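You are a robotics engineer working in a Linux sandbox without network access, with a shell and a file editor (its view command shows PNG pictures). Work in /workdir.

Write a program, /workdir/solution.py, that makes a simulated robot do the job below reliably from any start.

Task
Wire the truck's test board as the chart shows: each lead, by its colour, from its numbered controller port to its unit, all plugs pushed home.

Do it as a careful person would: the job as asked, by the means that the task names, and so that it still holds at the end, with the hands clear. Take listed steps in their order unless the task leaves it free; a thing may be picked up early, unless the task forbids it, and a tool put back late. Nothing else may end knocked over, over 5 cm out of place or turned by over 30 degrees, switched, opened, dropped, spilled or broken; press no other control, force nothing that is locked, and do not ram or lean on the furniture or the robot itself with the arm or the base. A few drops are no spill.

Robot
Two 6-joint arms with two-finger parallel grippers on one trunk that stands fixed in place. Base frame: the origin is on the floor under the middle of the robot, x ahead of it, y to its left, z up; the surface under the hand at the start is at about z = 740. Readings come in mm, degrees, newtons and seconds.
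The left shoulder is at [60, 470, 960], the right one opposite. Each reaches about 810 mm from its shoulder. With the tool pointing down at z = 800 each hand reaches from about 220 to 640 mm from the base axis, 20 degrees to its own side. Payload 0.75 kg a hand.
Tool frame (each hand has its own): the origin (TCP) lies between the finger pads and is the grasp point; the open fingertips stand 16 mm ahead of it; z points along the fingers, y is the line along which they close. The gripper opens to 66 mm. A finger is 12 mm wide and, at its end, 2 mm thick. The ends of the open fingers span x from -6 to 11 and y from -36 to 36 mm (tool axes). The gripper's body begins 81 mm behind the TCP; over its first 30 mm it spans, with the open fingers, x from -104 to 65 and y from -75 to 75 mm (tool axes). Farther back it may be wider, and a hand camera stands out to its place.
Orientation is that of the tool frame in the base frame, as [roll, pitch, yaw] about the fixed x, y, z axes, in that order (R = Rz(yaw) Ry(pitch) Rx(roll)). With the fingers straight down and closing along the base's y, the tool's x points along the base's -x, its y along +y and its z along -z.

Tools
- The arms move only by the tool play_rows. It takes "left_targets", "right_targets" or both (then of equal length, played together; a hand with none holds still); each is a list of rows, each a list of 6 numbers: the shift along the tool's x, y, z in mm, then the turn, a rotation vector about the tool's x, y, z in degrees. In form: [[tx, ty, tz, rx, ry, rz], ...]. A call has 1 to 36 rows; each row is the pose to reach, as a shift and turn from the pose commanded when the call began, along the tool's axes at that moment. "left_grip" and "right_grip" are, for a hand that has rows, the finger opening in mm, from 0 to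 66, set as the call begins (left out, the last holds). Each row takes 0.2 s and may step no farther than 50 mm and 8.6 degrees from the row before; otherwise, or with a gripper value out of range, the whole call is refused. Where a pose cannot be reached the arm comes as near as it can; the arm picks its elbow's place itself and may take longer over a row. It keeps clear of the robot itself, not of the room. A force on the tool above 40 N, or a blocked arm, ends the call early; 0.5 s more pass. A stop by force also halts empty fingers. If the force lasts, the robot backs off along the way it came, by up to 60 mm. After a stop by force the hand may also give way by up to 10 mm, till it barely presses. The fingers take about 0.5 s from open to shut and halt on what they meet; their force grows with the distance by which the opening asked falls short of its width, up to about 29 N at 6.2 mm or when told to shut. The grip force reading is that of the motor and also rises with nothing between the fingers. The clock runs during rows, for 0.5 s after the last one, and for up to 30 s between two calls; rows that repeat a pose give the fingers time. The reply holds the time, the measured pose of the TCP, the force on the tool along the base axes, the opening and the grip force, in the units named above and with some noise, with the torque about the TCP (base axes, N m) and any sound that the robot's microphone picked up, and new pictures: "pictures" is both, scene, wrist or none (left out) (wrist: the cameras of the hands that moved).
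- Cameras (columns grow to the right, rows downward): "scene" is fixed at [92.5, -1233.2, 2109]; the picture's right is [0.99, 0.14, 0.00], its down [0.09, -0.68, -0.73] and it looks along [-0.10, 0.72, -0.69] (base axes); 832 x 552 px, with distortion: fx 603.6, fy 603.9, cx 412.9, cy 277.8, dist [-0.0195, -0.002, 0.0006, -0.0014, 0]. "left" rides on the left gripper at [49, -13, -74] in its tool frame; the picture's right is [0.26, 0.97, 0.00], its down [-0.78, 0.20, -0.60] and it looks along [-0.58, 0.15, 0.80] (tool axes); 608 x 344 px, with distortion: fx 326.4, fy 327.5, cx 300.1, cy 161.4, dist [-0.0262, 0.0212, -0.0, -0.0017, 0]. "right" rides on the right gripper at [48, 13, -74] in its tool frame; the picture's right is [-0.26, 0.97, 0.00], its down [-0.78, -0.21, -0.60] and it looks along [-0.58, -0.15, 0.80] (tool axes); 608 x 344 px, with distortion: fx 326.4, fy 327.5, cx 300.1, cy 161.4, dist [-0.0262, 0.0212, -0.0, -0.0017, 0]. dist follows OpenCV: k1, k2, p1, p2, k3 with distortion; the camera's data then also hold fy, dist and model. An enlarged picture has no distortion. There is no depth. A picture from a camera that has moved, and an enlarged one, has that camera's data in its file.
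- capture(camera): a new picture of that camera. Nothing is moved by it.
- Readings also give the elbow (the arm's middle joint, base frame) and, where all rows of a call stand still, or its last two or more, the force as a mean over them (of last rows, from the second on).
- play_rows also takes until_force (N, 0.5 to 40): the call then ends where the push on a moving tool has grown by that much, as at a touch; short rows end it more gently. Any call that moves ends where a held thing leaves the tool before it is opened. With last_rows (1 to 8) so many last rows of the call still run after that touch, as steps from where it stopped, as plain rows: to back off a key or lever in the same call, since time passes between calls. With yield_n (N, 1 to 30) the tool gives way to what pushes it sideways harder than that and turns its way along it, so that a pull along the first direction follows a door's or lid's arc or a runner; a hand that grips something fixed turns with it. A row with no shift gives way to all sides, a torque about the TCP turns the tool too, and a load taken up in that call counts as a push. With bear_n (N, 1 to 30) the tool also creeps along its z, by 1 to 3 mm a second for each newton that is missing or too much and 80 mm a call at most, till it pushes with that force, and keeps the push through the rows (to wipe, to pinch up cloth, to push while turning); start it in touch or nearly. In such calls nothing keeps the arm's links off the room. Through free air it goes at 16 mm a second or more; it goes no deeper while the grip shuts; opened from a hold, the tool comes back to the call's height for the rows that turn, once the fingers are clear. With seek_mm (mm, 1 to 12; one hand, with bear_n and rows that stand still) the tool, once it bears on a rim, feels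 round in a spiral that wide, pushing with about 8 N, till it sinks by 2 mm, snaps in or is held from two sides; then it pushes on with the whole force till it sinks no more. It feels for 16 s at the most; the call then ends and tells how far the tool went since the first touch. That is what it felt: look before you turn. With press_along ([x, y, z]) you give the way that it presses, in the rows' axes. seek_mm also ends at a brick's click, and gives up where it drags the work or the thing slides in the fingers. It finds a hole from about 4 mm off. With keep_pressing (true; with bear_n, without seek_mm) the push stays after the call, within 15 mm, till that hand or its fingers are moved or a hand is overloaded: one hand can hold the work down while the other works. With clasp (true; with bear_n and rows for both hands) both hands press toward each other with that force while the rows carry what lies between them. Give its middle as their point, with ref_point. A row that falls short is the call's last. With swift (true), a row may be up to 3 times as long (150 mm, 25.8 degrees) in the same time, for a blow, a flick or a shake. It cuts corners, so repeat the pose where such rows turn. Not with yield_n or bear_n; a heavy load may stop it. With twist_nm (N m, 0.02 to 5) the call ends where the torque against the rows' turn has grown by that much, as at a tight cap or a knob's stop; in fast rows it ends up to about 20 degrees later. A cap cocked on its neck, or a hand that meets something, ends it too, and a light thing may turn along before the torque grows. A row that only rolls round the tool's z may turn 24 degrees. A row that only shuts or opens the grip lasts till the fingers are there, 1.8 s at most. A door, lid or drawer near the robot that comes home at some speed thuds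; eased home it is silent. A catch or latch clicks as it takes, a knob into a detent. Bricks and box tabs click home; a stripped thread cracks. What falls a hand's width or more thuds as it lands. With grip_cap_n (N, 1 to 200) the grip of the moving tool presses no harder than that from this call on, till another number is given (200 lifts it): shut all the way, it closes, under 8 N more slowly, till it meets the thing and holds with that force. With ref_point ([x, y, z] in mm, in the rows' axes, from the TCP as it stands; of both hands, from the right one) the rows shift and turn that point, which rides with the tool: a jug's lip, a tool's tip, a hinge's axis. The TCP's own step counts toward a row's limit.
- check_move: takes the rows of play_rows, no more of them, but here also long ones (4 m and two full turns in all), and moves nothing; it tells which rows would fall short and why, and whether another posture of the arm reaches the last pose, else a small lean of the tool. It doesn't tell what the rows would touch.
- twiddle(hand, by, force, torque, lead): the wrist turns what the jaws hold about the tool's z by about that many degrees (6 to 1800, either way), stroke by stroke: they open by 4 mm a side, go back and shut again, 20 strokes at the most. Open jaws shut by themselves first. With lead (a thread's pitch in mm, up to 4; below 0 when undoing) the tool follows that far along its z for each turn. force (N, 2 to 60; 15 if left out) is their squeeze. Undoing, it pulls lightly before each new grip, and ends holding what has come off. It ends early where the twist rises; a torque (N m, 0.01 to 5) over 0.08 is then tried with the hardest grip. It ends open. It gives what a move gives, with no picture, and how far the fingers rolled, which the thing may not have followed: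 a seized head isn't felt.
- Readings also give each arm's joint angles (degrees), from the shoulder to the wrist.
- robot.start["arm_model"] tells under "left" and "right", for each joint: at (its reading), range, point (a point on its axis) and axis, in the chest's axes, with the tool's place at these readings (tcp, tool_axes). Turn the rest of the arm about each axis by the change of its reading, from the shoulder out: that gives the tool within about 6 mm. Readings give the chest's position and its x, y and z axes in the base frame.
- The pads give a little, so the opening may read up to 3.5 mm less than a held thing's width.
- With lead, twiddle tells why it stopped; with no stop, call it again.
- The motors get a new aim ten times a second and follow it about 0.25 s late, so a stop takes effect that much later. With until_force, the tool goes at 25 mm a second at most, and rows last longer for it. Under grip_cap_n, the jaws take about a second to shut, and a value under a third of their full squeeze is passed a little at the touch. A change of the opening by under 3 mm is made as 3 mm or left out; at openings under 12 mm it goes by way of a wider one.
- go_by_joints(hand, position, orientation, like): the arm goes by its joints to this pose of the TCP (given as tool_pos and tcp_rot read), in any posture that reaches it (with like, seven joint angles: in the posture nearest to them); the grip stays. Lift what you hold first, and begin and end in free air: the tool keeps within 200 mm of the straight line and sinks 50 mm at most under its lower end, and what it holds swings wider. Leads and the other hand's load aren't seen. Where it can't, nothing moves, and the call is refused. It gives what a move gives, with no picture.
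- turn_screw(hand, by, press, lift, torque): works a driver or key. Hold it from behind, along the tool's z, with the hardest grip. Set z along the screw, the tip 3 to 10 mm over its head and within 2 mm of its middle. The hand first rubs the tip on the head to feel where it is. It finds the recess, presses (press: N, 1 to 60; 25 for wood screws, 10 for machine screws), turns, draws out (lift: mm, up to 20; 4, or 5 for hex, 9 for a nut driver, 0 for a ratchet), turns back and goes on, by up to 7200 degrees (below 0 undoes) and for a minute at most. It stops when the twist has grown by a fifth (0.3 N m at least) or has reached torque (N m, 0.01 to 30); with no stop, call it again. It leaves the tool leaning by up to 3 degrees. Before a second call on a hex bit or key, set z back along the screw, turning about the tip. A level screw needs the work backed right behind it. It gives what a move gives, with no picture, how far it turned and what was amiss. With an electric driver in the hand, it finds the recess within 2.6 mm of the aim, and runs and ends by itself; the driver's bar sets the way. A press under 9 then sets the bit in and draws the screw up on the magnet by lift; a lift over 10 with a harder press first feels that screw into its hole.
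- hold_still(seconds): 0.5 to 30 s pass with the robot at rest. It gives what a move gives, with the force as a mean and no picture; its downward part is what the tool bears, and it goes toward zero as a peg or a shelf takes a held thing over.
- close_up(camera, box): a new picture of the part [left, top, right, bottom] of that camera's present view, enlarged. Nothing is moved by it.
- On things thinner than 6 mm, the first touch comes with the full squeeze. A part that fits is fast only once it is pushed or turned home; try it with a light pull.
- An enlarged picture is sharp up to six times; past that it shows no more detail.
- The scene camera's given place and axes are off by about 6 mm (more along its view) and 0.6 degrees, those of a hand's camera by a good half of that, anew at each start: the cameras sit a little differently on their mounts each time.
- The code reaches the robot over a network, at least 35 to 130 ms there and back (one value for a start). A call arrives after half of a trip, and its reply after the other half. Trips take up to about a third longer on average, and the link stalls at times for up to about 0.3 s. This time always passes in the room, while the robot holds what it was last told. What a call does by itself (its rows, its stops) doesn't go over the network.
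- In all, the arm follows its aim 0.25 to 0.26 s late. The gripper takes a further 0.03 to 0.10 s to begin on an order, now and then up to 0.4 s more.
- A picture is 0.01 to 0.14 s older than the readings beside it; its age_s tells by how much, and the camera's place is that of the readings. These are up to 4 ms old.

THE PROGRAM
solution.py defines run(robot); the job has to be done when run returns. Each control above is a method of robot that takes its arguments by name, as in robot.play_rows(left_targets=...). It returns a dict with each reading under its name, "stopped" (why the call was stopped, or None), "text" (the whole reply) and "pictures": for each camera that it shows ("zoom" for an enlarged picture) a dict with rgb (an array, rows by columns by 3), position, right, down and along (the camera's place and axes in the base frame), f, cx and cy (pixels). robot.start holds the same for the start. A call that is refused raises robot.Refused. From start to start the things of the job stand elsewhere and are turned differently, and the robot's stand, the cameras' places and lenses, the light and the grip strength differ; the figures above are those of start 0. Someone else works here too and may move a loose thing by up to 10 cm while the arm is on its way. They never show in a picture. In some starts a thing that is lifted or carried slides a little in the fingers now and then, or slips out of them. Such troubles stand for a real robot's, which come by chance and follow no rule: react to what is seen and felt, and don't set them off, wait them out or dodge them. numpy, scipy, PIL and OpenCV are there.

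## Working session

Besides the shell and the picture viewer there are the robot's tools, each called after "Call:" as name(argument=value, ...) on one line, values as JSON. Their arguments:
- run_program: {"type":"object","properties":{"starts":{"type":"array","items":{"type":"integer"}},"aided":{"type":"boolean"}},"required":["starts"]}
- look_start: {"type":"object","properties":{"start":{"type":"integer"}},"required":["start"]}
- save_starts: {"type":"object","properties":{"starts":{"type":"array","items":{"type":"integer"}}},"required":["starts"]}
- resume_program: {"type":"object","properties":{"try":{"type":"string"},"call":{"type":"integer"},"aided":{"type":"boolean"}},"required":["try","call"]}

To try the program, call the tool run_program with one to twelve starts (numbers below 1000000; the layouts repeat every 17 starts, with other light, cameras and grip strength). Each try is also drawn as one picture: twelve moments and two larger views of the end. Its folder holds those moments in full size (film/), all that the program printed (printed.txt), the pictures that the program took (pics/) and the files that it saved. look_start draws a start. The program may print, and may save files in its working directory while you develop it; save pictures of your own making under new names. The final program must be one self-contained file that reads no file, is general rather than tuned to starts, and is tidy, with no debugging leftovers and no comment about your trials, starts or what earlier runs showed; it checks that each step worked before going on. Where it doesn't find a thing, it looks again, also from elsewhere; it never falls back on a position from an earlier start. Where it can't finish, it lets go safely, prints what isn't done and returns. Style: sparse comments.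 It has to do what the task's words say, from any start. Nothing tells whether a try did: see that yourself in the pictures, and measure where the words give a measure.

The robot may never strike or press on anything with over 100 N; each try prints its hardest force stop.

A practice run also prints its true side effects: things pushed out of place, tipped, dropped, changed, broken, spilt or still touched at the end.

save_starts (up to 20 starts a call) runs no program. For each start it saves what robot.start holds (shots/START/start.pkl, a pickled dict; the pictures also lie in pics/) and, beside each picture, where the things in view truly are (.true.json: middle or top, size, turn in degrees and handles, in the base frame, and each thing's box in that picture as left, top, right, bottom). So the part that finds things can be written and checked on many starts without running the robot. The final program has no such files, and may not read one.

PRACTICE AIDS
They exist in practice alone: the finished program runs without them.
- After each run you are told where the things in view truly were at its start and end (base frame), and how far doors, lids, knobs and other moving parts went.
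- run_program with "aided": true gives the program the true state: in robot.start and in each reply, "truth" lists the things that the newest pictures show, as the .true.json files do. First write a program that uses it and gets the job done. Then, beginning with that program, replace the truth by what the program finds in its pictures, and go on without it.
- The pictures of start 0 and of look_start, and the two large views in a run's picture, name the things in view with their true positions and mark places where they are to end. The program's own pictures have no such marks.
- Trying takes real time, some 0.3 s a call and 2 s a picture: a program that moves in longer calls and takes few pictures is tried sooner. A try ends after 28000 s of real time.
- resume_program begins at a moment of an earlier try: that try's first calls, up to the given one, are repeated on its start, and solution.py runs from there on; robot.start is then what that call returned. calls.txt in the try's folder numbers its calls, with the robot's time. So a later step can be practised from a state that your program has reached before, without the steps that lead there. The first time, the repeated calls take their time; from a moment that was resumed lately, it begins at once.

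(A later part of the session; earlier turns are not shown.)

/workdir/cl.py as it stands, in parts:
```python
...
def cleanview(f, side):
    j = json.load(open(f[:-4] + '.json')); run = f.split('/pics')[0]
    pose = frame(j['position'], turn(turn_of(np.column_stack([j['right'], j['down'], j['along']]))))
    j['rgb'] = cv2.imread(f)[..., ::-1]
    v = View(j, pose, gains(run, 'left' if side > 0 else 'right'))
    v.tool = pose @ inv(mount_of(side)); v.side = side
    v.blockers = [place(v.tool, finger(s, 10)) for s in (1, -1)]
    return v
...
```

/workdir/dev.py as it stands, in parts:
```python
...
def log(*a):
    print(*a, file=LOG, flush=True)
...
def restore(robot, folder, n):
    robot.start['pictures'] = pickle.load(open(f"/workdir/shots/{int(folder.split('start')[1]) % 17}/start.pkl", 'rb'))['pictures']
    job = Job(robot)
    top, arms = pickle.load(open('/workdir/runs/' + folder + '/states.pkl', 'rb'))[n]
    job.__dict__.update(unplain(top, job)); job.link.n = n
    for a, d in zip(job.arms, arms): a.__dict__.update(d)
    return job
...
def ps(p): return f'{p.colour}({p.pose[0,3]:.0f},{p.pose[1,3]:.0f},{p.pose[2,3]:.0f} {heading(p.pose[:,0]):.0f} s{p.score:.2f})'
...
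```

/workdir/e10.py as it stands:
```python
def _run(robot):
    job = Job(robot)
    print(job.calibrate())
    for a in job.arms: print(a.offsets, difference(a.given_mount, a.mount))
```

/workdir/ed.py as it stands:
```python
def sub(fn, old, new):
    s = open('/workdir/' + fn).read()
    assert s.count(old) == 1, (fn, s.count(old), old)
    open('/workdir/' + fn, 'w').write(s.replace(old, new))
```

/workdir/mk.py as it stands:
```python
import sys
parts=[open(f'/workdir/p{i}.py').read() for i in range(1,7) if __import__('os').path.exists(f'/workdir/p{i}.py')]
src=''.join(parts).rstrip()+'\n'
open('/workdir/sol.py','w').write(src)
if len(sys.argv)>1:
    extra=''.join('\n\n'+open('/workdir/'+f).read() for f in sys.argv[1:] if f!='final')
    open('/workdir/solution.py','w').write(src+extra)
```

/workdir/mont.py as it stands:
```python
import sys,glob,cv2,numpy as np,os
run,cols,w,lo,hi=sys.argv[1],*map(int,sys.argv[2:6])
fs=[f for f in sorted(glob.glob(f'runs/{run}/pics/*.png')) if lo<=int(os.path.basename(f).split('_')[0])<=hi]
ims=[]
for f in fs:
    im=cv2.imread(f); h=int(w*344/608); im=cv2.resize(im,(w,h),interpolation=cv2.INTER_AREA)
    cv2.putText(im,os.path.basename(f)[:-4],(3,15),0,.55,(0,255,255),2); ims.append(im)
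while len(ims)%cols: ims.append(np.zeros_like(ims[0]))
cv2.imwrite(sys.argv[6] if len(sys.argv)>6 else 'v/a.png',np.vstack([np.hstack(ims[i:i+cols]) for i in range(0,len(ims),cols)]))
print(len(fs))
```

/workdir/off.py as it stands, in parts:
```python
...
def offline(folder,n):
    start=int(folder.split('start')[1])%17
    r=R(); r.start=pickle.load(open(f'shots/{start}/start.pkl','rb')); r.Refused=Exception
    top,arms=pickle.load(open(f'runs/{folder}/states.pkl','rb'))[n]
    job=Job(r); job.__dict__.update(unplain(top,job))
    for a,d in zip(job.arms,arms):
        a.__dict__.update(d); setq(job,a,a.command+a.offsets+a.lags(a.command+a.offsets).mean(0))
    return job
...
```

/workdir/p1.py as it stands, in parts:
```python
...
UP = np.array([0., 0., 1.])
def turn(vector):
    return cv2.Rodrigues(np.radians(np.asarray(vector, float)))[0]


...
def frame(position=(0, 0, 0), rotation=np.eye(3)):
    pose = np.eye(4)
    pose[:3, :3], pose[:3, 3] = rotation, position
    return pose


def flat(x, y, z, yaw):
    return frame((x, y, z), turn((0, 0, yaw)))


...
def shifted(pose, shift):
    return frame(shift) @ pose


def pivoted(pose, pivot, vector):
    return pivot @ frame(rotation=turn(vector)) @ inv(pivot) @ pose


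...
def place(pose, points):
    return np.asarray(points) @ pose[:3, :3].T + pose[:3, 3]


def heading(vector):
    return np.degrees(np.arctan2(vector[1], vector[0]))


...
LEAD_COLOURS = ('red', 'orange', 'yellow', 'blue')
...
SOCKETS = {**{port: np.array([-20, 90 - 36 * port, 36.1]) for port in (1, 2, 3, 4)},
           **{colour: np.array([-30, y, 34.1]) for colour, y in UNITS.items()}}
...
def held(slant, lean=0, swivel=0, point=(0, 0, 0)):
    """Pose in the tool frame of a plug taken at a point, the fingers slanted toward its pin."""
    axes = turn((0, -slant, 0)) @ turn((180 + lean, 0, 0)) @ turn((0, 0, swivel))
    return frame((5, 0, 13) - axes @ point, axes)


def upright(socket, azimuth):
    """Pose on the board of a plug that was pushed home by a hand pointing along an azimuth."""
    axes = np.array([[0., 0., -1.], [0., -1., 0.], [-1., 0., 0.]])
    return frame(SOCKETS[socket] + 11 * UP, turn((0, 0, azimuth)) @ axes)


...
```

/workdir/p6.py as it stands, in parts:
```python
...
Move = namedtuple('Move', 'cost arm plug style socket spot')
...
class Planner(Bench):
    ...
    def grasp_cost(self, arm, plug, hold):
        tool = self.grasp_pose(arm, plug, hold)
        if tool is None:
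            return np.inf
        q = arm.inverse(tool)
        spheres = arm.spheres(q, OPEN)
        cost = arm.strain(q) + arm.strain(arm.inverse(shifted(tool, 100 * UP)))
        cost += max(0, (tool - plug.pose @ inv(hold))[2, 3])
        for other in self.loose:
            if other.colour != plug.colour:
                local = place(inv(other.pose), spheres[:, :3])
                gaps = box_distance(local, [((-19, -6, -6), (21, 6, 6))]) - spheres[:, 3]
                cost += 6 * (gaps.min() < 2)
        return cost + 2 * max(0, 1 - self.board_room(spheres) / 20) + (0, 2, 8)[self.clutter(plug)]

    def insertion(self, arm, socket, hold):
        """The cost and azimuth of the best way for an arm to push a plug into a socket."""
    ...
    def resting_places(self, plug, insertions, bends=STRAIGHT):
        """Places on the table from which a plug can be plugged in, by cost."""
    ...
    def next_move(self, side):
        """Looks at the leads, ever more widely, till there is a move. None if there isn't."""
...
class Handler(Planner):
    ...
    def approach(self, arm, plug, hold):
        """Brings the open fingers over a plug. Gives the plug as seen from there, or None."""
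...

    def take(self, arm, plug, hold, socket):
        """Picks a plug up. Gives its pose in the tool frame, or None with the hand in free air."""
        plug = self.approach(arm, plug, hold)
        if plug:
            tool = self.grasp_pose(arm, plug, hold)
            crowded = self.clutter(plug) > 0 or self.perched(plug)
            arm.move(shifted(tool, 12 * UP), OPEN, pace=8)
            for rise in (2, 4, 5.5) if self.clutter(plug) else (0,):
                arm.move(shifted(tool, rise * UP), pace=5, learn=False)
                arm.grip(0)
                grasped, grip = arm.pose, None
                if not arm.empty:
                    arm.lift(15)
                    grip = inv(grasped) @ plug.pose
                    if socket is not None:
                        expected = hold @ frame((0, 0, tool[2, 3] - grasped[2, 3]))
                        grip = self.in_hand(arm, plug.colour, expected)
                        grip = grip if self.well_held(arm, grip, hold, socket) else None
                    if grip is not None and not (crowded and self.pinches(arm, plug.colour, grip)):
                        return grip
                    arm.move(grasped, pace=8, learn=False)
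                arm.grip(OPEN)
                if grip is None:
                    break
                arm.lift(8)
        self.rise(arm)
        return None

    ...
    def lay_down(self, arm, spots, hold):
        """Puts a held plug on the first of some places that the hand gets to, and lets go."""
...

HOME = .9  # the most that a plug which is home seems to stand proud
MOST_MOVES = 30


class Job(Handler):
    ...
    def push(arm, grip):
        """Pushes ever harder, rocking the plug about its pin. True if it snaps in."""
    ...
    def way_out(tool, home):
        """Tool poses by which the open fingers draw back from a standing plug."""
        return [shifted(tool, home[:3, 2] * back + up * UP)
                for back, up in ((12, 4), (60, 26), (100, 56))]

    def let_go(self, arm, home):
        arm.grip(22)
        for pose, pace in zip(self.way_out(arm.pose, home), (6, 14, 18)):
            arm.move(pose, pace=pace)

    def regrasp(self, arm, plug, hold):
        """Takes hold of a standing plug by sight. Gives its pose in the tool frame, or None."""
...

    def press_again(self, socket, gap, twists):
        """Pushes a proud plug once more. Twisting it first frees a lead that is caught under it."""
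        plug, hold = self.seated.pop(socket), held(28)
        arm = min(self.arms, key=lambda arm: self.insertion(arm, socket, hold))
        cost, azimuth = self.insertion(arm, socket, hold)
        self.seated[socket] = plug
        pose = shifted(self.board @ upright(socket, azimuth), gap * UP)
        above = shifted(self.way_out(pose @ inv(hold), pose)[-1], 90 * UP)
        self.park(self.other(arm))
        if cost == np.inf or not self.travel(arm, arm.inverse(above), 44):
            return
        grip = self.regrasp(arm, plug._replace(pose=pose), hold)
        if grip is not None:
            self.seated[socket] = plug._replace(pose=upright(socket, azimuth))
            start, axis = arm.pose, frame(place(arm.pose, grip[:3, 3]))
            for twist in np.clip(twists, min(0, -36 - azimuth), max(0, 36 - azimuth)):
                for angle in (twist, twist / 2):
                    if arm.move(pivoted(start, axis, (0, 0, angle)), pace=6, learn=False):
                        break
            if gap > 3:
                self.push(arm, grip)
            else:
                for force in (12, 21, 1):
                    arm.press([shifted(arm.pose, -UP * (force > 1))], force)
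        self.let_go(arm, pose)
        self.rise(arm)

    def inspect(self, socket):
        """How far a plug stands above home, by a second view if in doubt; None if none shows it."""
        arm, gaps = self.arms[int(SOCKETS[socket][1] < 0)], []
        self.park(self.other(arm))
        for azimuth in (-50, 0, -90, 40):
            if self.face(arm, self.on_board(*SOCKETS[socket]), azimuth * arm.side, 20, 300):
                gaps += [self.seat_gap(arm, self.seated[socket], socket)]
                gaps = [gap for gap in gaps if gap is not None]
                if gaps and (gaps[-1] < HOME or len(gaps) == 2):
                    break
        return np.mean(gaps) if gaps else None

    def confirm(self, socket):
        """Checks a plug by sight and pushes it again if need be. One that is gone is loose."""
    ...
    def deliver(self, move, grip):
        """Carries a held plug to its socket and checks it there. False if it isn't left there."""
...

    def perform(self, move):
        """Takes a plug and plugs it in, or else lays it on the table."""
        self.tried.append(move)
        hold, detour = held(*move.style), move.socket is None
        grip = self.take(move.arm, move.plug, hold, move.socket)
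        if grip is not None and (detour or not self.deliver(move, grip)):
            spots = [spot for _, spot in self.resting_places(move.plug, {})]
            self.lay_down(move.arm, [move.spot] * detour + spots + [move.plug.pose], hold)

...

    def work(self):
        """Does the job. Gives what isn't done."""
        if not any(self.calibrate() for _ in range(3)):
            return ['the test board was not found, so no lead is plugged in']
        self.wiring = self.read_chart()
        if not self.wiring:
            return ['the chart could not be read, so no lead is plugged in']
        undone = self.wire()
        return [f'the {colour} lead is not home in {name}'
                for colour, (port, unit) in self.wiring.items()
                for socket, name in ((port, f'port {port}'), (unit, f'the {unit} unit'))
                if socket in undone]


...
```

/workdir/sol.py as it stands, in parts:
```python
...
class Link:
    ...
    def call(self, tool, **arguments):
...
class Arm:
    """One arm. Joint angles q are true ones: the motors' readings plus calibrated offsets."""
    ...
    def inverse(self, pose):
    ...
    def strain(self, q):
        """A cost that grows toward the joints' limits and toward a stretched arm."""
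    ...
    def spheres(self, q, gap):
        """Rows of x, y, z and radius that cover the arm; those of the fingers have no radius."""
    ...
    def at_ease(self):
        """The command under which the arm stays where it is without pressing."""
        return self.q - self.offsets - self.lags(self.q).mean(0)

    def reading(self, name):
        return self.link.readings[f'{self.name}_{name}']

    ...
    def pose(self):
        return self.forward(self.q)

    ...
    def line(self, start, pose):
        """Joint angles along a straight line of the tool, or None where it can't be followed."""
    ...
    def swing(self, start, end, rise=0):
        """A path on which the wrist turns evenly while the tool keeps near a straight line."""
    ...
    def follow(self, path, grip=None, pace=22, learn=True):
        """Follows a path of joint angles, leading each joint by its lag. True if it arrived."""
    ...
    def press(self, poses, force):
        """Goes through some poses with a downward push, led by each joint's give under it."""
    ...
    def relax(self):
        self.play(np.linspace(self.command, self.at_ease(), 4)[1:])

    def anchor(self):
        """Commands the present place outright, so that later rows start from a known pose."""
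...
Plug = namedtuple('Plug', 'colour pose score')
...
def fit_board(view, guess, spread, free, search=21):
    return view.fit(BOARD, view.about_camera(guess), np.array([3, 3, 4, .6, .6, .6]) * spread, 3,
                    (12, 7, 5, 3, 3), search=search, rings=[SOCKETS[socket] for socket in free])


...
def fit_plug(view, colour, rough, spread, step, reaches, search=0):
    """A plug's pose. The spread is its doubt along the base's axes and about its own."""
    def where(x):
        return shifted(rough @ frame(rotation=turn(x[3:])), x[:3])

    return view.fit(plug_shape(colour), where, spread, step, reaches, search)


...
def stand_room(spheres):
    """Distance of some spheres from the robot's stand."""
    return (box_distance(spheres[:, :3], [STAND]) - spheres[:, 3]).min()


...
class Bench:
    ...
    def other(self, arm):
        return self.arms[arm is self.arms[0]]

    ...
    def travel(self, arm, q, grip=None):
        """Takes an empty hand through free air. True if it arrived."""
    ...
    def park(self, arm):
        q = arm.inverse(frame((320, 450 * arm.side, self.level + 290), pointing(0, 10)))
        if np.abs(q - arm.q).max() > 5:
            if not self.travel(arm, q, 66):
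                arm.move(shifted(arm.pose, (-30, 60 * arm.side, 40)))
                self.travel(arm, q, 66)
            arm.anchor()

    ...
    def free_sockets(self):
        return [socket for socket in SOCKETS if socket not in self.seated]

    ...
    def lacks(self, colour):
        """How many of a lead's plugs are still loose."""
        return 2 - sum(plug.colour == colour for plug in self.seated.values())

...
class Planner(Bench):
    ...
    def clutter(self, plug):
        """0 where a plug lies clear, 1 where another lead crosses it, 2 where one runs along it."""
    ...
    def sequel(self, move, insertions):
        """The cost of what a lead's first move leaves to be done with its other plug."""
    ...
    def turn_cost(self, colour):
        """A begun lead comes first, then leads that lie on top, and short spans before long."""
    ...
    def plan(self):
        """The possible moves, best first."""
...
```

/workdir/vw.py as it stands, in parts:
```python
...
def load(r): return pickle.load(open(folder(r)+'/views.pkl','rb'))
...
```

```bash
cd /workdir && cat > t23.py <<'EOF'
exec(open('off.py').read())
def show(folder,n):
    job=offline(folder,n)
    ins={}
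    best={}
    for m in job.plan():
        k=(ps(m.plug), m.socket)
        if k not in best:
            best[k]=m; print(f'{m.cost:.1f}',m.arm.name[0],ps(m.plug),'clutter',job.clutter(m.plug),m.style,m.socket if m.spot is None else m.spot[:2,3].round(),'turn',round(job.turn_cost(m.plug.colour),1),'seq',round(job.sequel(m,ins),1))
show(sys.argv[1],int(sys.argv[2]))
EOF
python t23.py 036_start107 299 | grep -v "^\["; sed -n '/^\[315 v92\] pinches/,/^\[347 v105\] plan/p' runs/036_start107/log.txt | grep -v "move\|fit_\|find_" | cut -c1-170 | head -30
```

```text
19.8 l orange(336,202,745 87 s0.81) clutter 0 (28,) blue turn 7.8 seq 12.0
21.3 r orange(315,-140,745 -94 s0.86) clutter 2 (22,) 3 turn 7.8 seq 0.9
22.8 r yellow(318,-216,745 -93 s0.93) clutter 0 (28,) 1 turn 22.6 seq 0.0
23.1 l yellow(312,127,745 91 s0.91) clutter 0 (28,) green turn 22.6 seq 0.5
24.6 r yellow(318,-216,745 -93 s0.93) clutter 0 (28,) green turn 22.6 seq 0.2
24.6 l yellow(312,127,745 91 s0.91) clutter 0 (28,) 1 turn 22.6 seq 1.8
30.9 l orange(315,-140,745 -94 s0.86) clutter 2 (34,) blue turn 7.8 seq 12.0
[315 v92] pinches True
[317 v92] grip 26 26.3 0.0
[320 v92] grip 0 11.5 26.2
[322 v93] in_hand [ 5.9  -1.11 18.1 ] slant 25.4 gap 11.5 0.89/85 0.27/24 0.92/87
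[326 v95] pinches False
[326 v95] take True
[327 v95] carry True [  56.   37.  106. -115.   42.  145.] 10.7
[328 v96] in_hand [ 4.16 -1.56 20.61] slant 23.8 gap 10.7 0.93/81 0.94/81 0.94/83
[329 v96] carry True [ 61.  39.  83.  -8.  84. -16.] 10.7
[331 v96] grip 26 25.9 0.0
[332 v96] lay_down
[347 v105] survey orange(275,-149,745 -117 s0.94) orange(369,170,745 63 s0.91) yellow(312,127,745 99 s0.91) yellow(334,-214,745 -72 s0.91) [('orange', 'yellow'), ('orange
[347 v105] plan 8.7 r orange(275,-149,745 -117 s0.94) (28,) ->3; 32
```

```bash
cd /workdir && cat > t24.py <<'EOF'
exec(open('off.py').read())
import re,glob
seen=set()
for d in sorted(glob.glob('runs/048_*')+glob.glob('runs/036_*')+glob.glob('runs/033_*'),reverse=True):
    folder=d[5:]; layout=int(folder.split('start')[1])%17
    if not os.path.exists(d+'/states.pkl') or layout in seen: continue
    seen.add(layout)
    for l in open(d+'/log.txt'):
        m=re.match(r'\[(\d+) v\d+\] plan (\S+) (\w) (\w+)\((-?\d+),(-?\d+),',l)
        if not m: continue
        job=offline(folder,int(m[1]))
        plug=min(job.loose,key=lambda p:norm(p.pose[:2,3]-(int(m[5]),int(m[6]))))
        if job.clutter(plug)<2: continue
        print('layout',layout,folder,l.strip()[:110])
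        best={}
        for mv in job.plan():
            k=ps(mv.plug)
            if k not in best and len(best)<3:
                best[k]=mv; print(f'     {mv.cost:.1f}',mv.arm.name[0],k,'clutter',job.clutter(mv.plug),mv.style,mv.socket if mv.spot is None else mv.spot[:2,3].round(),'turn',round(job.turn_cost(mv.plug.colour),1))
print(sorted(seen))
EOF
time python t24.py | grep -v "^\[[0-9]* v"
```

```text
layout 5 036_start107 [299 v87] plan 16.7 r orange(315,-140,745 -94 s0.86) (28,) ->3; 35
     19.8 l orange(336,202,745 87 s0.81) clutter 0 (28,) blue turn 7.8
     21.3 r orange(315,-140,745 -94 s0.86) clutter 2 (22,) 3 turn 7.8
     22.8 r yellow(318,-216,745 -93 s0.93) clutter 0 (28,) 1 turn 22.6
layout 4 033_start72 [291 v86] plan 16.8 r orange(380,-141,747 -75 s0.88) (28,) ->3; 34
     19.8 l orange(288,191,746 103 s0.92) clutter 0 (28,) 3 turn 7.8
     20.6 l orange(380,-141,747 -75 s0.88) clutter 2 (34,) blue turn 7.8
     32.2 r blue(365,-216,746 -91 s0.79) clutter 0 (28,) purple turn 27.8
[0, 1, 2, 3, 4, 5, 6, 7, 8, 9, 10, 11, 12, 13, 14, 15, 16]
real	0m4.233s
user	0m3.947s
sys	0m0.149s
```

```bash
cd /workdir && python - <<'EOF'
from ed import sub
sub('p6.py',"(0, 2, 8)[self.clutter(plug)]","(0, 2, 12)[self.clutter(plug)]")
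import re,glob,numpy as np,collections
G=collections.defaultdict(list)
for f in sorted(glob.glob('runs/04[2-8]_*/log.txt')):
    for l in open(f):
        m=re.match(r'\[\d+ v\d+\] inspect (\w+) (\S+)',l)
        if m and m[2]!='None': G[m[1]].append(float(m[2]))
for k,v in G.items(): print(k,len(v),np.round(np.mean(v),2),np.round(np.std(v),2),np.round(sorted(v)[-6:],2))
EOF
grep -c . runs/052_start128/calls.txt; sed -n 520,560p runs/052_start128/calls.txt | tr '\n' ';'; grep -n "inspect\|seat_gap\|press_again" runs/048_start98/log.txt | cut -c1-90 | head -30
```

```text
purple 20 0.05 0.34 [0.29 0.4  0.44 0.5  0.52 0.62]
red 20 0.07 0.36 [0.34 0.35 0.37 0.41 0.43 0.64]
4 20 0.12 0.23 [0.25 0.29 0.42 0.47 0.52 0.56]
3 21 0.15 0.36 [0.26 0.26 0.3  0.39 0.4  1.49]
2 20 0.19 0.25 [0.34 0.39 0.4  0.54 0.58 0.68]
1 21 0.32 0.3 [0.4  0.51 0.54 0.59 0.78 1.16]
green 22 0.17 0.34 [0.39 0.41 0.46 0.49 0.51 1.17]
blue 20 0.15 0.28 [0.38 0.39 0.4  0.44 0.5  0.62]
545
520 947.9 s play_rows;521 949.5 s play_rows;522 949.6 s close_up;523 954.2 s play_rows;524 955.0 s go_by_joints;525 956.8 s play_rows;526 964.3 s play_rows;527 964.4 s close_up;528 966.2 s play_rows;529 966.3 s close_up;530 968.2 s play_rows;531 968.3 s close_up;532 970.0 s play_rows;533 970.0 s close_up;534 973.5 s play_rows;535 974.3 s go_by_joints;536 978.6 s play_rows;537 978.6 s close_up;538 980.3 s play_rows;539 980.4 s close_up;540 982.3 s play_rows;541 982.4 s close_up;542 984.5 s play_rows;543 984.5 s close_up;544 988.0 s play_rows;545 988.8 s go_by_joints;126:[115 v42] seat_gap 0.5 0.90/205 0.94/99 0.95/101 0.94/102 0.92/98 
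183:[162 v52] seat_gap -0.5 0.71/126 0.89/98 0.90/99 0.92/98 0.79/85 
251:[220 v69] seat_gap -0.6 0.75/202 0.90/100 0.90/101 0.88/99 0.54/61 
304:[268 v80] seat_gap -0.4 0.90/208 0.77/86 0.78/85 0.77/85 0.45/50 
369:[331 v98] seat_gap -0.4 0.83/131 0.88/97 0.88/99 0.89/98 0.48/53 
428:[384 v107] seat_gap -0.2 0.64/180 0.88/98 0.86/96 0.87/96 0.78/86 
506:[458 v123] seat_gap -0.1 0.79/219 0.94/99 0.94/101 0.94/102 0.90/94 
580:[528 v137] seat_gap 0.2 0.83/77 0.83/88 0.83/90 0.78/84 0.33/35 
582:[535 v138] seat_gap 0.1 0.89/258 0.89/96 0.90/98 0.80/82 0.36/37 
583:[535 v138] inspect purple 0.12067757143688596
584:[537 v139] seat_gap -0.0 0.78/225 0.83/86 0.82/85 0.41/43 0.40/43 
585:[537 v139] inspect red -0.010693495055079438
586:[539 v140] seat_gap -0.1 0.83/202 0.95/102 0.95/103 0.93/96 0.34/34 
587:[539 v140] inspect 4 -0.09215875948052599
588:[541 v141] seat_gap 0.0 0.83/195 0.95/104 0.95/103 0.97/101 0.38/39 
589:[541 v141] inspect 3 0.032382888130996434
590:[545 v142] seat_gap 0.4 0.78/219 0.95/99 0.95/98 0.95/100 0.41/43 
591:[545 v142] inspect 2 0.3919575956913377
592:[547 v143] seat_gap 1.2 0.79/217 0.96/101 0.97/100 0.96/98 0.40/42 
593:[549 v144] seat_gap 1.1 0.81/154 0.93/96 0.93/96 0.93/97 0.64/68 
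594:[549 v144] inspect 1 1.1606555246751213
609:[564 v145] press_again 1 1.1606555246751213 ()
610:[566 v146] seat_gap -0.0 0.80/218 0.97/100 0.97/99 0.96/100 0.38/38 
611:[566 v146] inspect 1 -0.042227764533208756
612:[568 v147] seat_gap -0.1 0.81/209 0.96/105 0.96/105 0.94/103 0.39/42 
613:[568 v147] inspect green -0.10333811870316367
614:[570 v148] seat_gap 0.0 0.87/198 0.92/98 0.93/99 0.87/90 0.40/42 
615:[570 v148] inspect blue 0.02293867195214716
```

```bash
cd /workdir && cat > t25.py <<'EOF'
from cl import *
def gap(f, socket, colour, yaw):
    j=json.load(open(f[:-4]+'.json')); side=1 if j['position'][1]>-60 else -1
    v=cleanview(f,side); v.blockers=[]
    ray=v.pose[:3,:3]@np.r_[(v.size/2-v.centre)/v.f,1]; ray/=norm(ray)
    best=None
    for k in (.92,1,1.08):
      for dy in (-5,0,5):
        target=v.eye+ray*v.f/326.4*115*k
        R=turn((0,0,yaw+dy)); guess=frame(target-R@(SOCKETS[socket]+12*UP),R)
        fit=fit_board(v,guess,4,[],search=36); fit=fit_board(v,fit.pose,1,[],search=12)
        if best is None or fit.count>best.count: best=fit
    out=[]
    for az in (-24,0,24):
        home=best.pose@upright(socket,az)
        v.veil=np.any([v.masks[o] for o in LEAD_COLOURS if o!=colour],axis=0)
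        fits=[fit_plug(v,colour,shifted(home,g*best.pose[:3,2]),(.4,.4,3,15,2,2),1,(8,5,3,3)) for g in (0,3)]
        b=max(fits,key=lambda f:f.count); out.append((b.count,(inv(best.pose)@b.pose)[2,3]-upright(socket,az)[2,3]))
    print(f[5:],socket,'board',round(best.support,2),best.count,'gap',np.round(max(out),2))
for n,s,c in ((574,3,'orange'),(584,4,'red'),(586,3,'orange'),(590,2,'blue'),(592,1,'yellow')):
    gap(f'runs/052_start128/pics/{n}_zoom.png',s,c,0)
for n,s,c in ((553,2,'blue'),(618,3,'orange'),(623,2,'blue'),(625,2,'blue'),(642,2,'blue'),(644,2,'blue'),(665,2,'blue'),(667,2,'blue')):
    gap(f'runs/052_start134/pics/{n}_zoom.png',s,c,0)
EOF
python mk.py final; python t25.py
```

```text
052_start128/pics/574_zoom.png 3 board 0.77 218 gap [92.   0.9]
052_start128/pics/584_zoom.png 4 board 0.76 182 gap [91.   -0.08]
052_start128/pics/586_zoom.png 3 board 0.74 174 gap [90.    0.38]
052_start128/pics/590_zoom.png 2 board 0.71 204 gap [99.    0.32]
052_start128/pics/592_zoom.png 1 board 0.77 212 gap [98.    0.47]
052_start134/pics/553_zoom.png 2 board 0.61 171 gap [83.    0.42]
052_start134/pics/618_zoom.png 3 board 0.74 178 gap [101.     0.51]
052_start134/pics/623_zoom.png 2 board 0.74 219 gap [94.    1.46]
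052_start134/pics/625_zoom.png 2 board 0.73 155 gap [96.    1.33]
052_start134/pics/642_zoom.png 2 board 0.71 217 gap [95.    1.36]
052_start134/pics/644_zoom.png 2 board 0.72 154 gap [92.    1.14]
052_start134/pics/665_zoom.png 2 board 0.73 223 gap [95.    1.02]
052_start134/pics/667_zoom.png 2 board 0.72 153 gap [95.   0.9]
```

```bash
cd /workdir && python - <<'EOF'
from ed import sub
sub('p6.py',"HOME = .9  #","HOME = .8  #")
EOF
sed -n 96,175p p1.py; python mont.py 052_start158 2 608 634 634 v/b.png >/dev/null;  python - <<'EOF'
import cv2,numpy as np
cv2.imwrite('/workdir/v/a.png',np.hstack([cv2.imread(f'/workdir/runs/052_start158/pics/{n}_zoom.png') for n in (619,634,688)]))
EOF
```

```text
                     for sign in itertools.product((-1, 1), repeat=3) for axis in np.eye(3)])


def bounds(points, margin=0):
    return points.min(0) - margin, points.max(0) + margin


def box_distance(points, boxes):
    """Distance of each point from the nearest of some boxes, given as pairs of corners."""
    low, high = np.transpose(boxes, (1, 0, 2))
    beyond = np.maximum(low - points[:, None], points[:, None] - high)
    return (norm(np.maximum(beyond, 0), axis=2) + np.minimum(beyond.max(2), 0)).min(1)


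def lathe(*rings):
    angles = np.radians(np.arange(0, 360, 20))
    return np.array([(x, r * np.cos(a), r * np.sin(a)) for x, r in rings for a in angles])


LEAD_COLOURS = ('red', 'orange', 'yellow', 'blue')
HUES = {'red': (-18, 12, .5), 'orange': (14, 39, .63), 'yellow': (42, 68, .48),
        'green': (100, 170, .3), 'blue': (200, 238, .45), 'purple': (245, 300, .28)}

# Board frame: x away from the robot, y to its left, z up from the table.
UNITS = {'blue': 215, 'green': 130, 'red': -130, 'purple': -215}
SOCKETS = {**{port: np.array([-20, 90 - 36 * port, 36.1]) for port in (1, 2, 3, 4)},
           **{colour: np.array([-30, y, 34.1]) for colour, y in UNITS.items()}}
BOARD = [Solid(block((-56.5, -74.7, 12.3), (1.7, 74.7, 36.1), 1), 'dark'),
         Solid(block((23.8, -36.6, 12.3), (56.7, 36.6, 30.4), 1), 'green'),
         Solid(block((16.6, -237.2, 12.3), (60.4, -192.7, 35.1), 1), 'dark'),
         *(Solid(block((-59.4, y - 25.4, 12.3), (-15.1, y + 25.4, 34.1), 1), colour)
           for colour, y in UNITS.items())]
PLATE = ((-75, -260, 0), (75, 260, 12.3))
SUPPORTS = [bounds(solid.points) for solid in BOARD] + [PLATE]
RING_RADIUS = 3.7
BACK_ROW = ((8, -250, 0), (70, 250, 60))
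CHART_ROOM = ((150, -600, 0), (500, 600, 280))

# Plug frame: origin in the middle of the body, x along the pin, which is 10 mm long.
BODY = block((-11, -5.85, -5.85), (11, 5.85, 5.85), 1.1)
BOOT = lathe((-11, 4.1), (-19, 2.7))
PIN = lathe((11, 1.5), (21, 1.5))
UNDER_BODY = block((11, -10, -6), (21, 10, 6))
AROUND_BODY = block((-30, -16, -6), (22, 16, 6))
LEAD_LENGTH = 375


def plug_shape(colour):
    return [Solid(BODY, colour), Solid(BOOT, colour)]


def held(slant, lean=0, swivel=0, point=(0, 0, 0)):
    """Pose in the tool frame of a plug taken at a point, the fingers slanted toward its pin."""
    axes = turn((0, -slant, 0)) @ turn((180 + lean, 0, 0)) @ turn((0, 0, swivel))
    return frame((5, 0, 13) - axes @ point, axes)


def upright(socket, azimuth):
    """Pose on the board of a plug that was pushed home by a hand pointing along an azimuth."""
    axes = np.array([[0., 0., -1.], [0., -1., 0.], [-1., 0., 0.]])
    return frame(SOCKETS[socket] + 11 * UP, turn((0, 0, azimuth)) @ axes)


# A finger's cross-sections in the tool frame: z, x from and to, y from and to beyond the gap.
FINGER = np.array([(16, -.7, 9.2, 0, 1.8), (-22.4, -14.15, 17, 3.65, 18.4), (-54, -25, 33, 6, 24)])
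PALM = block((-32, -60, -130), (45, 60, -54))


def finger(side, gap, levels=FINGER[:, 0]):
    sections = [[np.interp(-z, -FINGER[:, 0], column) for column in FINGER.T] for z in levels]
    return np.array([(x, side * (gap / 2 + y), z) for z, x0, x1, y0, y1 in sections
                     for x in (x0, (x0 + x1) / 2, x1) for y in (y0, y1)])
```

View /workdir/v/a.png

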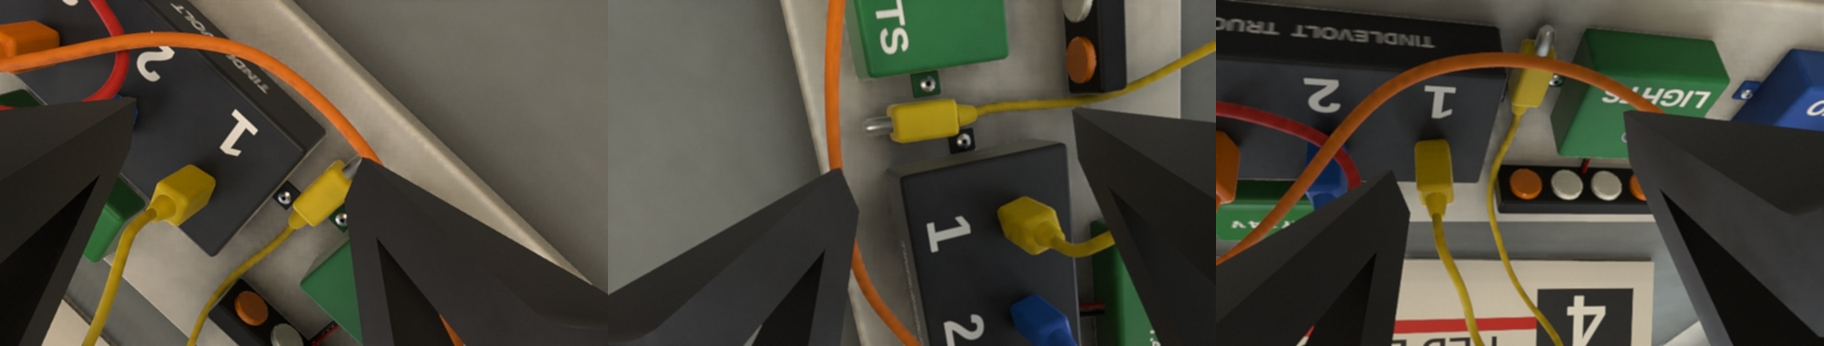

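```bash
cd /workdir && python - <<'EOF'
import json,glob
for f in sorted(glob.glob('shots/5/pics/*scene*.true.json')):
    j=json.load(open(f)); j=j if isinstance(j,list) else j.get('things',j)
    for t in j: print({k:v for k,v in t.items() if k in ('name','centre','middle','top','size','fixed','mass')})
EOF
sed -n 600,616p runs/052_start158/calls.txt; sed -n 1,95p p1.py | grep -n "^def \|\"\"\""
```

```text
{'name': 'orange lead', 'centre': [325.0, 30.0, 743.0]}
{'name': 'orange plug', 'centre': [336.0, 203.0, 746.0], 'size': [12.0, 12.0, 40.0]}
{'name': 'orange plug', 'centre': [311.0, -142.0, 746.0], 'size': [12.0, 12.0, 40.0]}
{'name': 'yellow lead', 'centre': [314.0, -46.0, 743.0]}
{'name': 'yellow plug', 'centre': [311.0, 127.0, 746.0], 'size': [12.0, 12.0, 40.0]}
{'name': 'yellow plug', 'centre': [314.0, -218.0, 746.0], 'size': [12.0, 12.0, 40.0]}
{'name': 'red lead', 'centre': [397.0, 10.0, 743.0]}
{'name': 'red plug', 'centre': [383.0, 182.0, 746.0], 'size': [12.0, 12.0, 40.0]}
{'name': 'red plug', 'centre': [409.0, -162.0, 746.0], 'size': [12.0, 12.0, 40.0]}
{'name': 'blue lead', 'centre': [387.0, -119.0, 743.0]}
{'name': 'blue plug', 'centre': [366.0, 52.0, 746.0], 'size': [12.0, 12.0, 40.0]}
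{'name': 'blue plug', 'centre': [407.0, -291.0, 746.0], 'size': [12.0, 12.0, 40.0]}
{'name': 'test board', 'centre': [558.0, -62.0, 768.0], 'size': [520.0, 150.0, 55.0]}
{'name': 'printed battery cover', 'centre': [430.0, 310.0, 749.0], 'size': [44.0, 72.0, 18.0]}
600 1169.4 s go_by_joints
601 1174.2 s play_rows
602 1176.0 s play_rows
603 1176.1 s close_up
604 1178.1 s play_rows
605 1183.8 s play_rows
606 1183.8 s capture
607 1191.8 s play_rows
608 1193.0 s play_rows
609 1193.0 s capture
610 1198.2 s play_rows
611 1199.0 s go_by_joints
612 1203.8 s play_rows
613 1203.9 s capture
614 1210.2 s play_rows
615 1211.0 s go_by_joints
616 1215.8 s play_rows
1:"""Wires the truck's test board as its chart shows.
5:"""
19:def turn(vector):
23:def turn_of(rotation):
27:def frame(position=(0, 0, 0), rotation=np.eye(3)):
33:def flat(x, y, z, yaw):
37:def nudge(x):
41:def shifted(pose, shift):
45:def pivoted(pose, pivot, vector):
49:def difference(a, b):
50:    """Shift and turn from pose a to pose b, along the axes of a."""
54:def place(pose, points):
58:def heading(vector):
62:def levelled(pose):
66:def wrap(angle):
70:def pointing(azimuth, tilt):
71:    """Tool axes with the fingers tilted from straight down toward an azimuth."""
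75:def estimate(residuals, sigma, start=None, rounds=5, outlier=1.):
76:    """Robust least squares with a zero-mean prior. Gives the estimate and its covariance."""
93:def block(low, high, bevel=0.):
```

```bash
cd /workdir && mkdir -p old/v53 && cp p?.py old/v53/ && python - <<'EOF'
from ed import sub
s=open('p6.py').read()
a=s.index("    def press_again(self, socket, gap, twists):"); b=s.index("    def inspect(self, socket):")
new='''    def take_seated(self, socket, gap):
        """Takes hold of a plug that stands some gap above home. Gives arm and grip, or None."""
        plug, hold = self.seated.pop(socket), held(28)
        arm = min(self.arms, key=lambda arm: self.insertion(arm, socket, hold))
        cost, azimuth = self.insertion(arm, socket, hold)
        self.seated[socket] = plug
        pose = shifted(self.board @ upright(socket, azimuth), gap * UP)
        above = shifted(self.way_out(pose @ inv(hold), pose)[-1], 90 * UP)
        self.park(self.other(arm))
        if cost == np.inf or not self.travel(arm, arm.inverse(above), 44):
            return None
        grip = self.regrasp(arm, plug._replace(pose=pose), hold)
        if grip is None:
            self.leave(arm, socket)
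            return None
        self.seated[socket] = plug._replace(pose=upright(socket, azimuth))
        return arm, grip

    def leave(self, arm, socket):
        self.let_go(arm, self.board @ self.seated[socket].pose)
        self.rise(arm)

    def press_again(self, socket, gap, twists):
        """Pushes a proud plug once more. Twisting it first frees a lead that is caught under it."""
        taken = self.take_seated(socket, gap)
        if taken is None:
            return
        arm, grip = taken
        start, axis = arm.pose, frame(place(arm.pose, grip[:3, 3]))
        azimuth = heading(-self.seated[socket].pose[:3, 2])
        for twist in np.clip(twists, min(0, -36 - azimuth), max(0, 36 - azimuth)):
            for angle in (twist, twist / 2):
                if arm.move(pivoted(start, axis, (0, 0, angle)), pace=6, learn=False):
                    break
        if gap > 3:
            self.push(arm, grip)
        else:
            for force in (12, 21, 1):
                arm.press([shifted(arm.pose, -UP * (force > 1))], force)
        self.leave(arm, socket)

    def recover(self, socket):
        """Unplugs a lead, hoists it so that its stray end lands on the table, and plugs it in."""
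        taken = self.take_seated(socket, 0)
        if taken is None:
            return
        arm, grip = taken
        start = arm.pose
        arm.move(shifted(start, 45 * UP), pace=3, learn=False)
        if not arm.holding or arm.pose[2, 3] < start[2, 3] + 30:
            arm.relax()
            self.leave(arm, socket)
            return
        spot = flat(HOIST_X, start[1, 3] / 2 + 100 * arm.side, self.level + 6, 180)
        for height, rise in ((330, 80), (160, 0)):
            tool = frame(spot[:3, 3] + height * UP, start[:3, :3])
            arm.follow(arm.swing(arm.q, arm.inverse(tool), rise), pace=12)
        plug = self.seated.pop(socket)._replace(pose=spot)
        self.finish(Move(0, arm, plug, (28,), socket, None), grip)

'''
s=s[:a]+new+s[b:]
a=s.index("    def perform(self, move):"); b=s.index("    def work(self):")
new='''    def finish(self, move, grip):
        """Plugs a held plug in, or else lays it on the table."""
        detour = move.socket is None
        if detour or not self.deliver(move, grip):
            spots = [spot for _, spot in self.resting_places(move.plug, {})]
            spots = [move.spot] * detour + spots + [move.plug.pose]
            self.lay_down(move.arm, spots, held(*move.style))

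    def wire(self):
        """Plugs in all leads and looks them over. Gives the sockets that aren't done."""
        side, doubtful, recovered = 1, [], []
        for _ in range(MOST_MOVES):
            if not self.free_sockets():
                in_line = sorted(SOCKETS, key=lambda socket: SOCKETS[socket][1])
                doubtful = [socket for socket in in_line if not self.confirm(socket)]
            move = self.next_move(side) if self.free_sockets() else None
            stranded = [socket for socket, plug in self.seated.items()
                        if self.lacks(plug.colour) and recovered.count(socket) < 2]
            if move is not None:
                self.tried.append(move)
                side, grip = move.arm.side, self.take(move)
                if grip is not None:
                    self.finish(move, grip)
            elif stranded:
                recovered.append(stranded[0])
                self.recover(stranded[0])
            else:
                break
        return doubtful + self.free_sockets()

'''
s=s[:a]+new+s[b:]
open('p6.py','w').write(s)
sub('p6.py','''    def take(self, arm, plug, hold, socket):
        """Picks a plug up. Gives its pose in the tool frame, or None with the hand in free air."""
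        plug = self.approach(arm, plug, hold)
''','''    def take(self, move):
        """Picks a plug up. Gives its pose in the tool frame, or None with the hand in free air."""
        arm, socket, hold = move.arm, move.socket, held(*move.style)
        plug = self.approach(arm, move.plug, hold)
''')
sub('p6.py',"MOST_MOVES = 30\n","HOIST_X = 320  # over the free strip of table between the robot and the board\nMOST_MOVES = 36\n")
EOF
python mk.py final; cat > t26.py <<'EOF'
exec(open('off.py').read())
import glob
seen=set()
for d in sorted(glob.glob('runs/048_*')+glob.glob('runs/036_*')+glob.glob('runs/033_*'),reverse=True):
    folder=d[5:]; layout=int(folder.split('start')[1])%17
    if layout in seen: continue
    seen.add(layout)
    job=offline(folder,100); job.seated={}; row=[]
    for socket in SOCKETS:
        hold=held(28)
        arm=min(job.arms,key=lambda a: job.insertion(a,socket,hold)); cost,az=job.insertion(arm,socket,hold)
        start=job.board@upright(socket,az)@inv(hold)
        ok=arm.line(arm.inverse(start),shifted(start,45*UP)) is not None
        q=arm.inverse(shifted(start,45*UP)); spot=np.array([HOIST_X,start[1,3]/2+100*arm.side,job.level+6]); worst=0; room=1e3
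        for h,r in ((330,80),(160,0)):
            path=arm.swing(q,arm.inverse(frame(spot+h*UP,start[:3,:3])),r); q=path[-1]
            worst=max(worst,max(arm.strain(p) for p in path))
            for p in path:
                sp=arm.spheres(p,12); room=min(room,stand_room(sp),(norm(sp[:,:2],axis=1)-sp[:,3]).min()-110)
        row.append(f'{socket}{arm.name[0]}{"" if ok else "!"}:{worst:.0f}/{room:.0f}')
    print(layout,job.board[:2,3].round(),' '.join(row))
EOF
python t26.py
```

```text
13 [517.  42.] 1l:0/39 2l:0/39 3l:0/39 4r:0/39 bluel:0/40 greenl:0/39 redr:0/39 purpler:0/40
3 [557.  58.] 1l:0/40 2l:0/40 3l:0/40 4l:0/40 bluel:0/41 greenl:0/40 redr:0/41 purpler:0/41
12 [561. -12.] 1l:0/40 2l:0/40 3r:0/40 4r:0/40 bluel:0/40 greenl:0/40 redr:0/40 purpler:0/40
11 [554. -11.] 1l:0/40 2l:0/40 3r:0/39 4r:0/39 bluel:0/39 greenl:0/40 redr:0/39 purpler:0/39
9 [574. -91.] 1r:0/40 2r:0/40 3r:0/40 4r:0/40 bluel:0/39 greenl:0/39 redr:0/39 purpler:0/42
8 [507.  72.] 1l:0/40 2l:0/40 3l:0/40 4l:0/40 bluel:0/47 greenl:0/40 redr:0/41 purpler:0/41
7 [528.  82.] 1l:0/40 2l:0/40 3l:0/40 4l:0/40 bluel:0/41 greenl:0/40 redr:0/40 purpler:0/40
2 [500.  29.] 1l:0/40 2l:0/40 3l:0/40 4l:0/40 bluel:0/43 greenl:0/40 redr:0/40 purpler:0/40
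1 [519.  96.] 1l:0/39 2l:0/39 3l:0/39 4l:0/39 bluel:0/44 greenl:0/39 redr:0/39 purpler:0/39
0 [568.  -5.] 1l:0/41 2l:0/41 3r:0/40 4r:0/40 bluel:0/40 greenl:0/41 redr:0/40 purpler:0/40
15 [502. 118.] 1l:0/41 2l:0/41 3l:0/41 4l:0/41 bluel:0/54 greenl:0/42 redr:0/41 purpler:0/41
10 [579.  20.] 1l:0/40 2l:0/40 3l:0/40 4r:0/40 bluel:0/40 greenl:0/40 redr:0/40 purpler:0/40
6 [520.  52.] 1l:0/41 2l:0/41 3l:0/41 4r:0/42 bluel:0/49 greenl:0/41 redr:0/42 purpler:0/41
5 [562. -58.] 1r:0/40 2r:0/40 3r:0/40 4r:0/40 bluel:0/40 greenl:0/40 redr:0/40 purpler:0/41
4 [499.  73.] 1l:0/41 2l:0/41 3l:0/41 4l:0/41 bluel:0/46 greenl:0/41 redr:0/41 purpler:0/41
16 [513. -63.] 1l:0/42 2r:0/40 3r:0/40 4r:0/40 bluel:0/40 greenl:0/42 redr:0/40 purpler:0/43
14 [515.  -7.] 1l:0/40 2r:0/41 3r:0/41 4r:0/41 bluel:0/40 greenl:0/40 redr:0/39 purpler:0/41
```

```bash
cd /workdir && python - <<'EOF'
import glob,os
calls=[l.split() for l in open('runs/052_start158/calls.txt')]
pics=sorted(os.path.basename(f) for f in glob.glob('runs/052_start158/pics/*.png'))[3:]
k=[c for c in calls if c[3] in('capture','close_up')]
for c,p in zip(k,pics):
    if 590<int(p[:3])<625: print(c,p)
print([ ' '.join(c) for c in calls[560:572]])
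EOF
python mk.py dev.py dev2.py e10.py
```

```text
['543', '1023.4', 's', 'close_up'] 596_zoom.png
['555', '1043.4', 's', 'close_up'] 609_zoom.png
['560', '1055.7', 's', 'capture'] 614_right.png
['565', '1069.5', 's', 'close_up'] 619_zoom.png
['568', '1077.4', 's', 'capture'] 622_left.png
['561 1062.0 s play_rows', '562 1062.8 s go_by_joints', '563 1067.6 s play_rows', '564 1069.4 s play_rows', '565 1069.5 s close_up', '566 1071.5 s play_rows', '567 1077.3 s play_rows', '568 1077.4 s capture', '569 1085.4 s play_rows', '570 1086.5 s play_rows', '571 1086.6 s capture', '572 1091.7 s play_rows']
```

Call:
run_program(starts=[158])

```text
start 158: the program ran to its end; ended at 82 s after 52 calls; force stops 0; side effects: none; picture: runs/053_start158/film.png
truly, at the start (base frame, mm): orange lead middle [325.0, 30.0, 743.0]; orange plug middle [336.0, 203.0, 746.0], turned -80.0 degrees; orange plug middle [311.0, -142.0, 746.0], turned -95.0 degrees; yellow lead middle [314.0, -46.0, 743.0]; yellow plug middle [311.0, 127.0, 746.0], turned -73.0 degrees; yellow plug middle [314.0, -218.0, 746.0], turned -103.0 degrees; red lead middle [397.0, 10.0, 743.0]; red plug middle [383.0, 182.0, 746.0], turned -61.0 degrees; red plug middle [409.0, -162.0, 746.0], turned -114.0 degrees; blue lead middle [387.0, -119.0, 743.0]; blue plug middle [366.0, 52.0, 746.0], turned -63.0 degrees; blue plug middle [407.0, -291.0, 746.0], turned -101.0 degrees; printed battery cover middle [430.0, 310.0, 749.0], turned -85.0 degrees; spares box right front ear middle [375.0, 387.0, 741.0], turned to -0.0 degrees (shut 90.0, open 0.0); test board middle [558.0, -62.0, 768.0], turned -92.0 degrees; spares box right side middle [464.0, 387.0, 741.0], turned to -0.0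 degrees (shut 90.0, open 0.0)
truly, at the end (base frame, mm): orange lead middle [325.0, 30.0, 743.0]; orange plug middle [336.0, 203.0, 746.0], turned -80.0 degrees; orange plug middle [311.0, -142.0, 746.0], turned -95.0 degrees; yellow lead middle [314.0, -46.0, 743.0]; yellow plug middle [311.0, 127.0, 746.0], turned -73.0 degrees; yellow plug middle [314.0, -218.0, 746.0], turned -103.0 degrees; red lead middle [397.0, 10.0, 743.0]; red plug middle [383.0, 182.0, 746.0], turned -61.0 degrees; red plug middle [409.0, -162.0, 746.0], turned -114.0 degrees; blue lead middle [387.0, -119.0, 743.0]; blue plug middle [366.0, 52.0, 746.0], turned -63.0 degrees; blue plug middle [407.0, -291.0, 746.0], turned -101.0 degrees; test board middle [558.0, -62.0, 768.0], turned -92.0 degrees; spares box inner wall middle [316.0, 500.0, 741.0], turned to -0.0 degrees (shut 90.0, open 0.0); spares box wall top middle [345.0, 500.0, 741.0], turned to -0.0 degrees (shut 90.0, open 0.0); spares box front wall middle [375.0, 500.0, 741.0], turned to -0.0 degrees (shut 90.0, open 0.0)
truly, parts that move: spares box right front ear turns from 90 (shut) to 0 (open) degrees: -0 at the start, -0 to -0 on the way, -0 at the end; spares box right side turns from 90 (shut) to 0 (open) degrees: -0 at the start, -0 to -0 on the way, -0 at the end; spares box right back ear turns from 90 (shut) to 0 (open) degrees: 0 at the start, 0 to 0 on the way, 0 at the end; spares box inner wall turns from 90 (shut) to 0 (open) degrees: -0 at the start, -0 to -0 on the way, -0 at the end; spares box wall top turns from 90 (shut) to 0 (open) degrees: -0 at the start, -0 to -0 on the way, -0 at the end; spares box front wall turns from 90 (shut) to 0 (open) degrees: -0 at the start, -0 to -0 on the way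, -0 at the end
True
[-1.24  0.2  -0.09  2.23  0.51 -1.92] [ 2.03  2.98 -1.4  -0.02  0.24 -0.07]
[ 0.97  0.49 -0.38 -1.55 -1.46 -0.35] [-1.29  1.6   0.57 -0.01  0.24 -0.06]
0 seated 69s cpu 11s
```

```bash
cd /workdir && cat > e13.py <<'EOF'
def _run(robot):
    S = pickle.load(open('/workdir/runs/053_start158/states.pkl', 'rb'))
    job = restore(robot, '053_start158', max(S))
    job.link.n = 560
    job.wiring = {'yellow': (1, 'green'), 'blue': (2, 'purple'), 'orange': (3, 'blue'), 'red': (4, 'red')}
    job.seated = {s: Plug(c, upright(s, 12), 1) for c, ss in job.wiring.items() for s in ss if s != 'green'}
    for a in job.arms:
        a.command = a.at_ease(); a.anchor()
    _follow = Arm.follow
    def follow(self, path, *a, **k):
        r = _follow(self, path, *a, **k)
        if self.gap < 14 and self.pose[2, 3] > 850:
            self.link.call('capture', camera='scene'); log('follow', r, self.pose[:3, 3], self.gap, self.reading('ft_force'))
        return r
    Arm.follow = follow
    job.recover(1)
    Arm.follow = _follow
    print(job.wire())
    for a in job.arms: job.park(a)
EOF
python mk.py dev.py dev2.py e13.py
```

```text
(no output)
```

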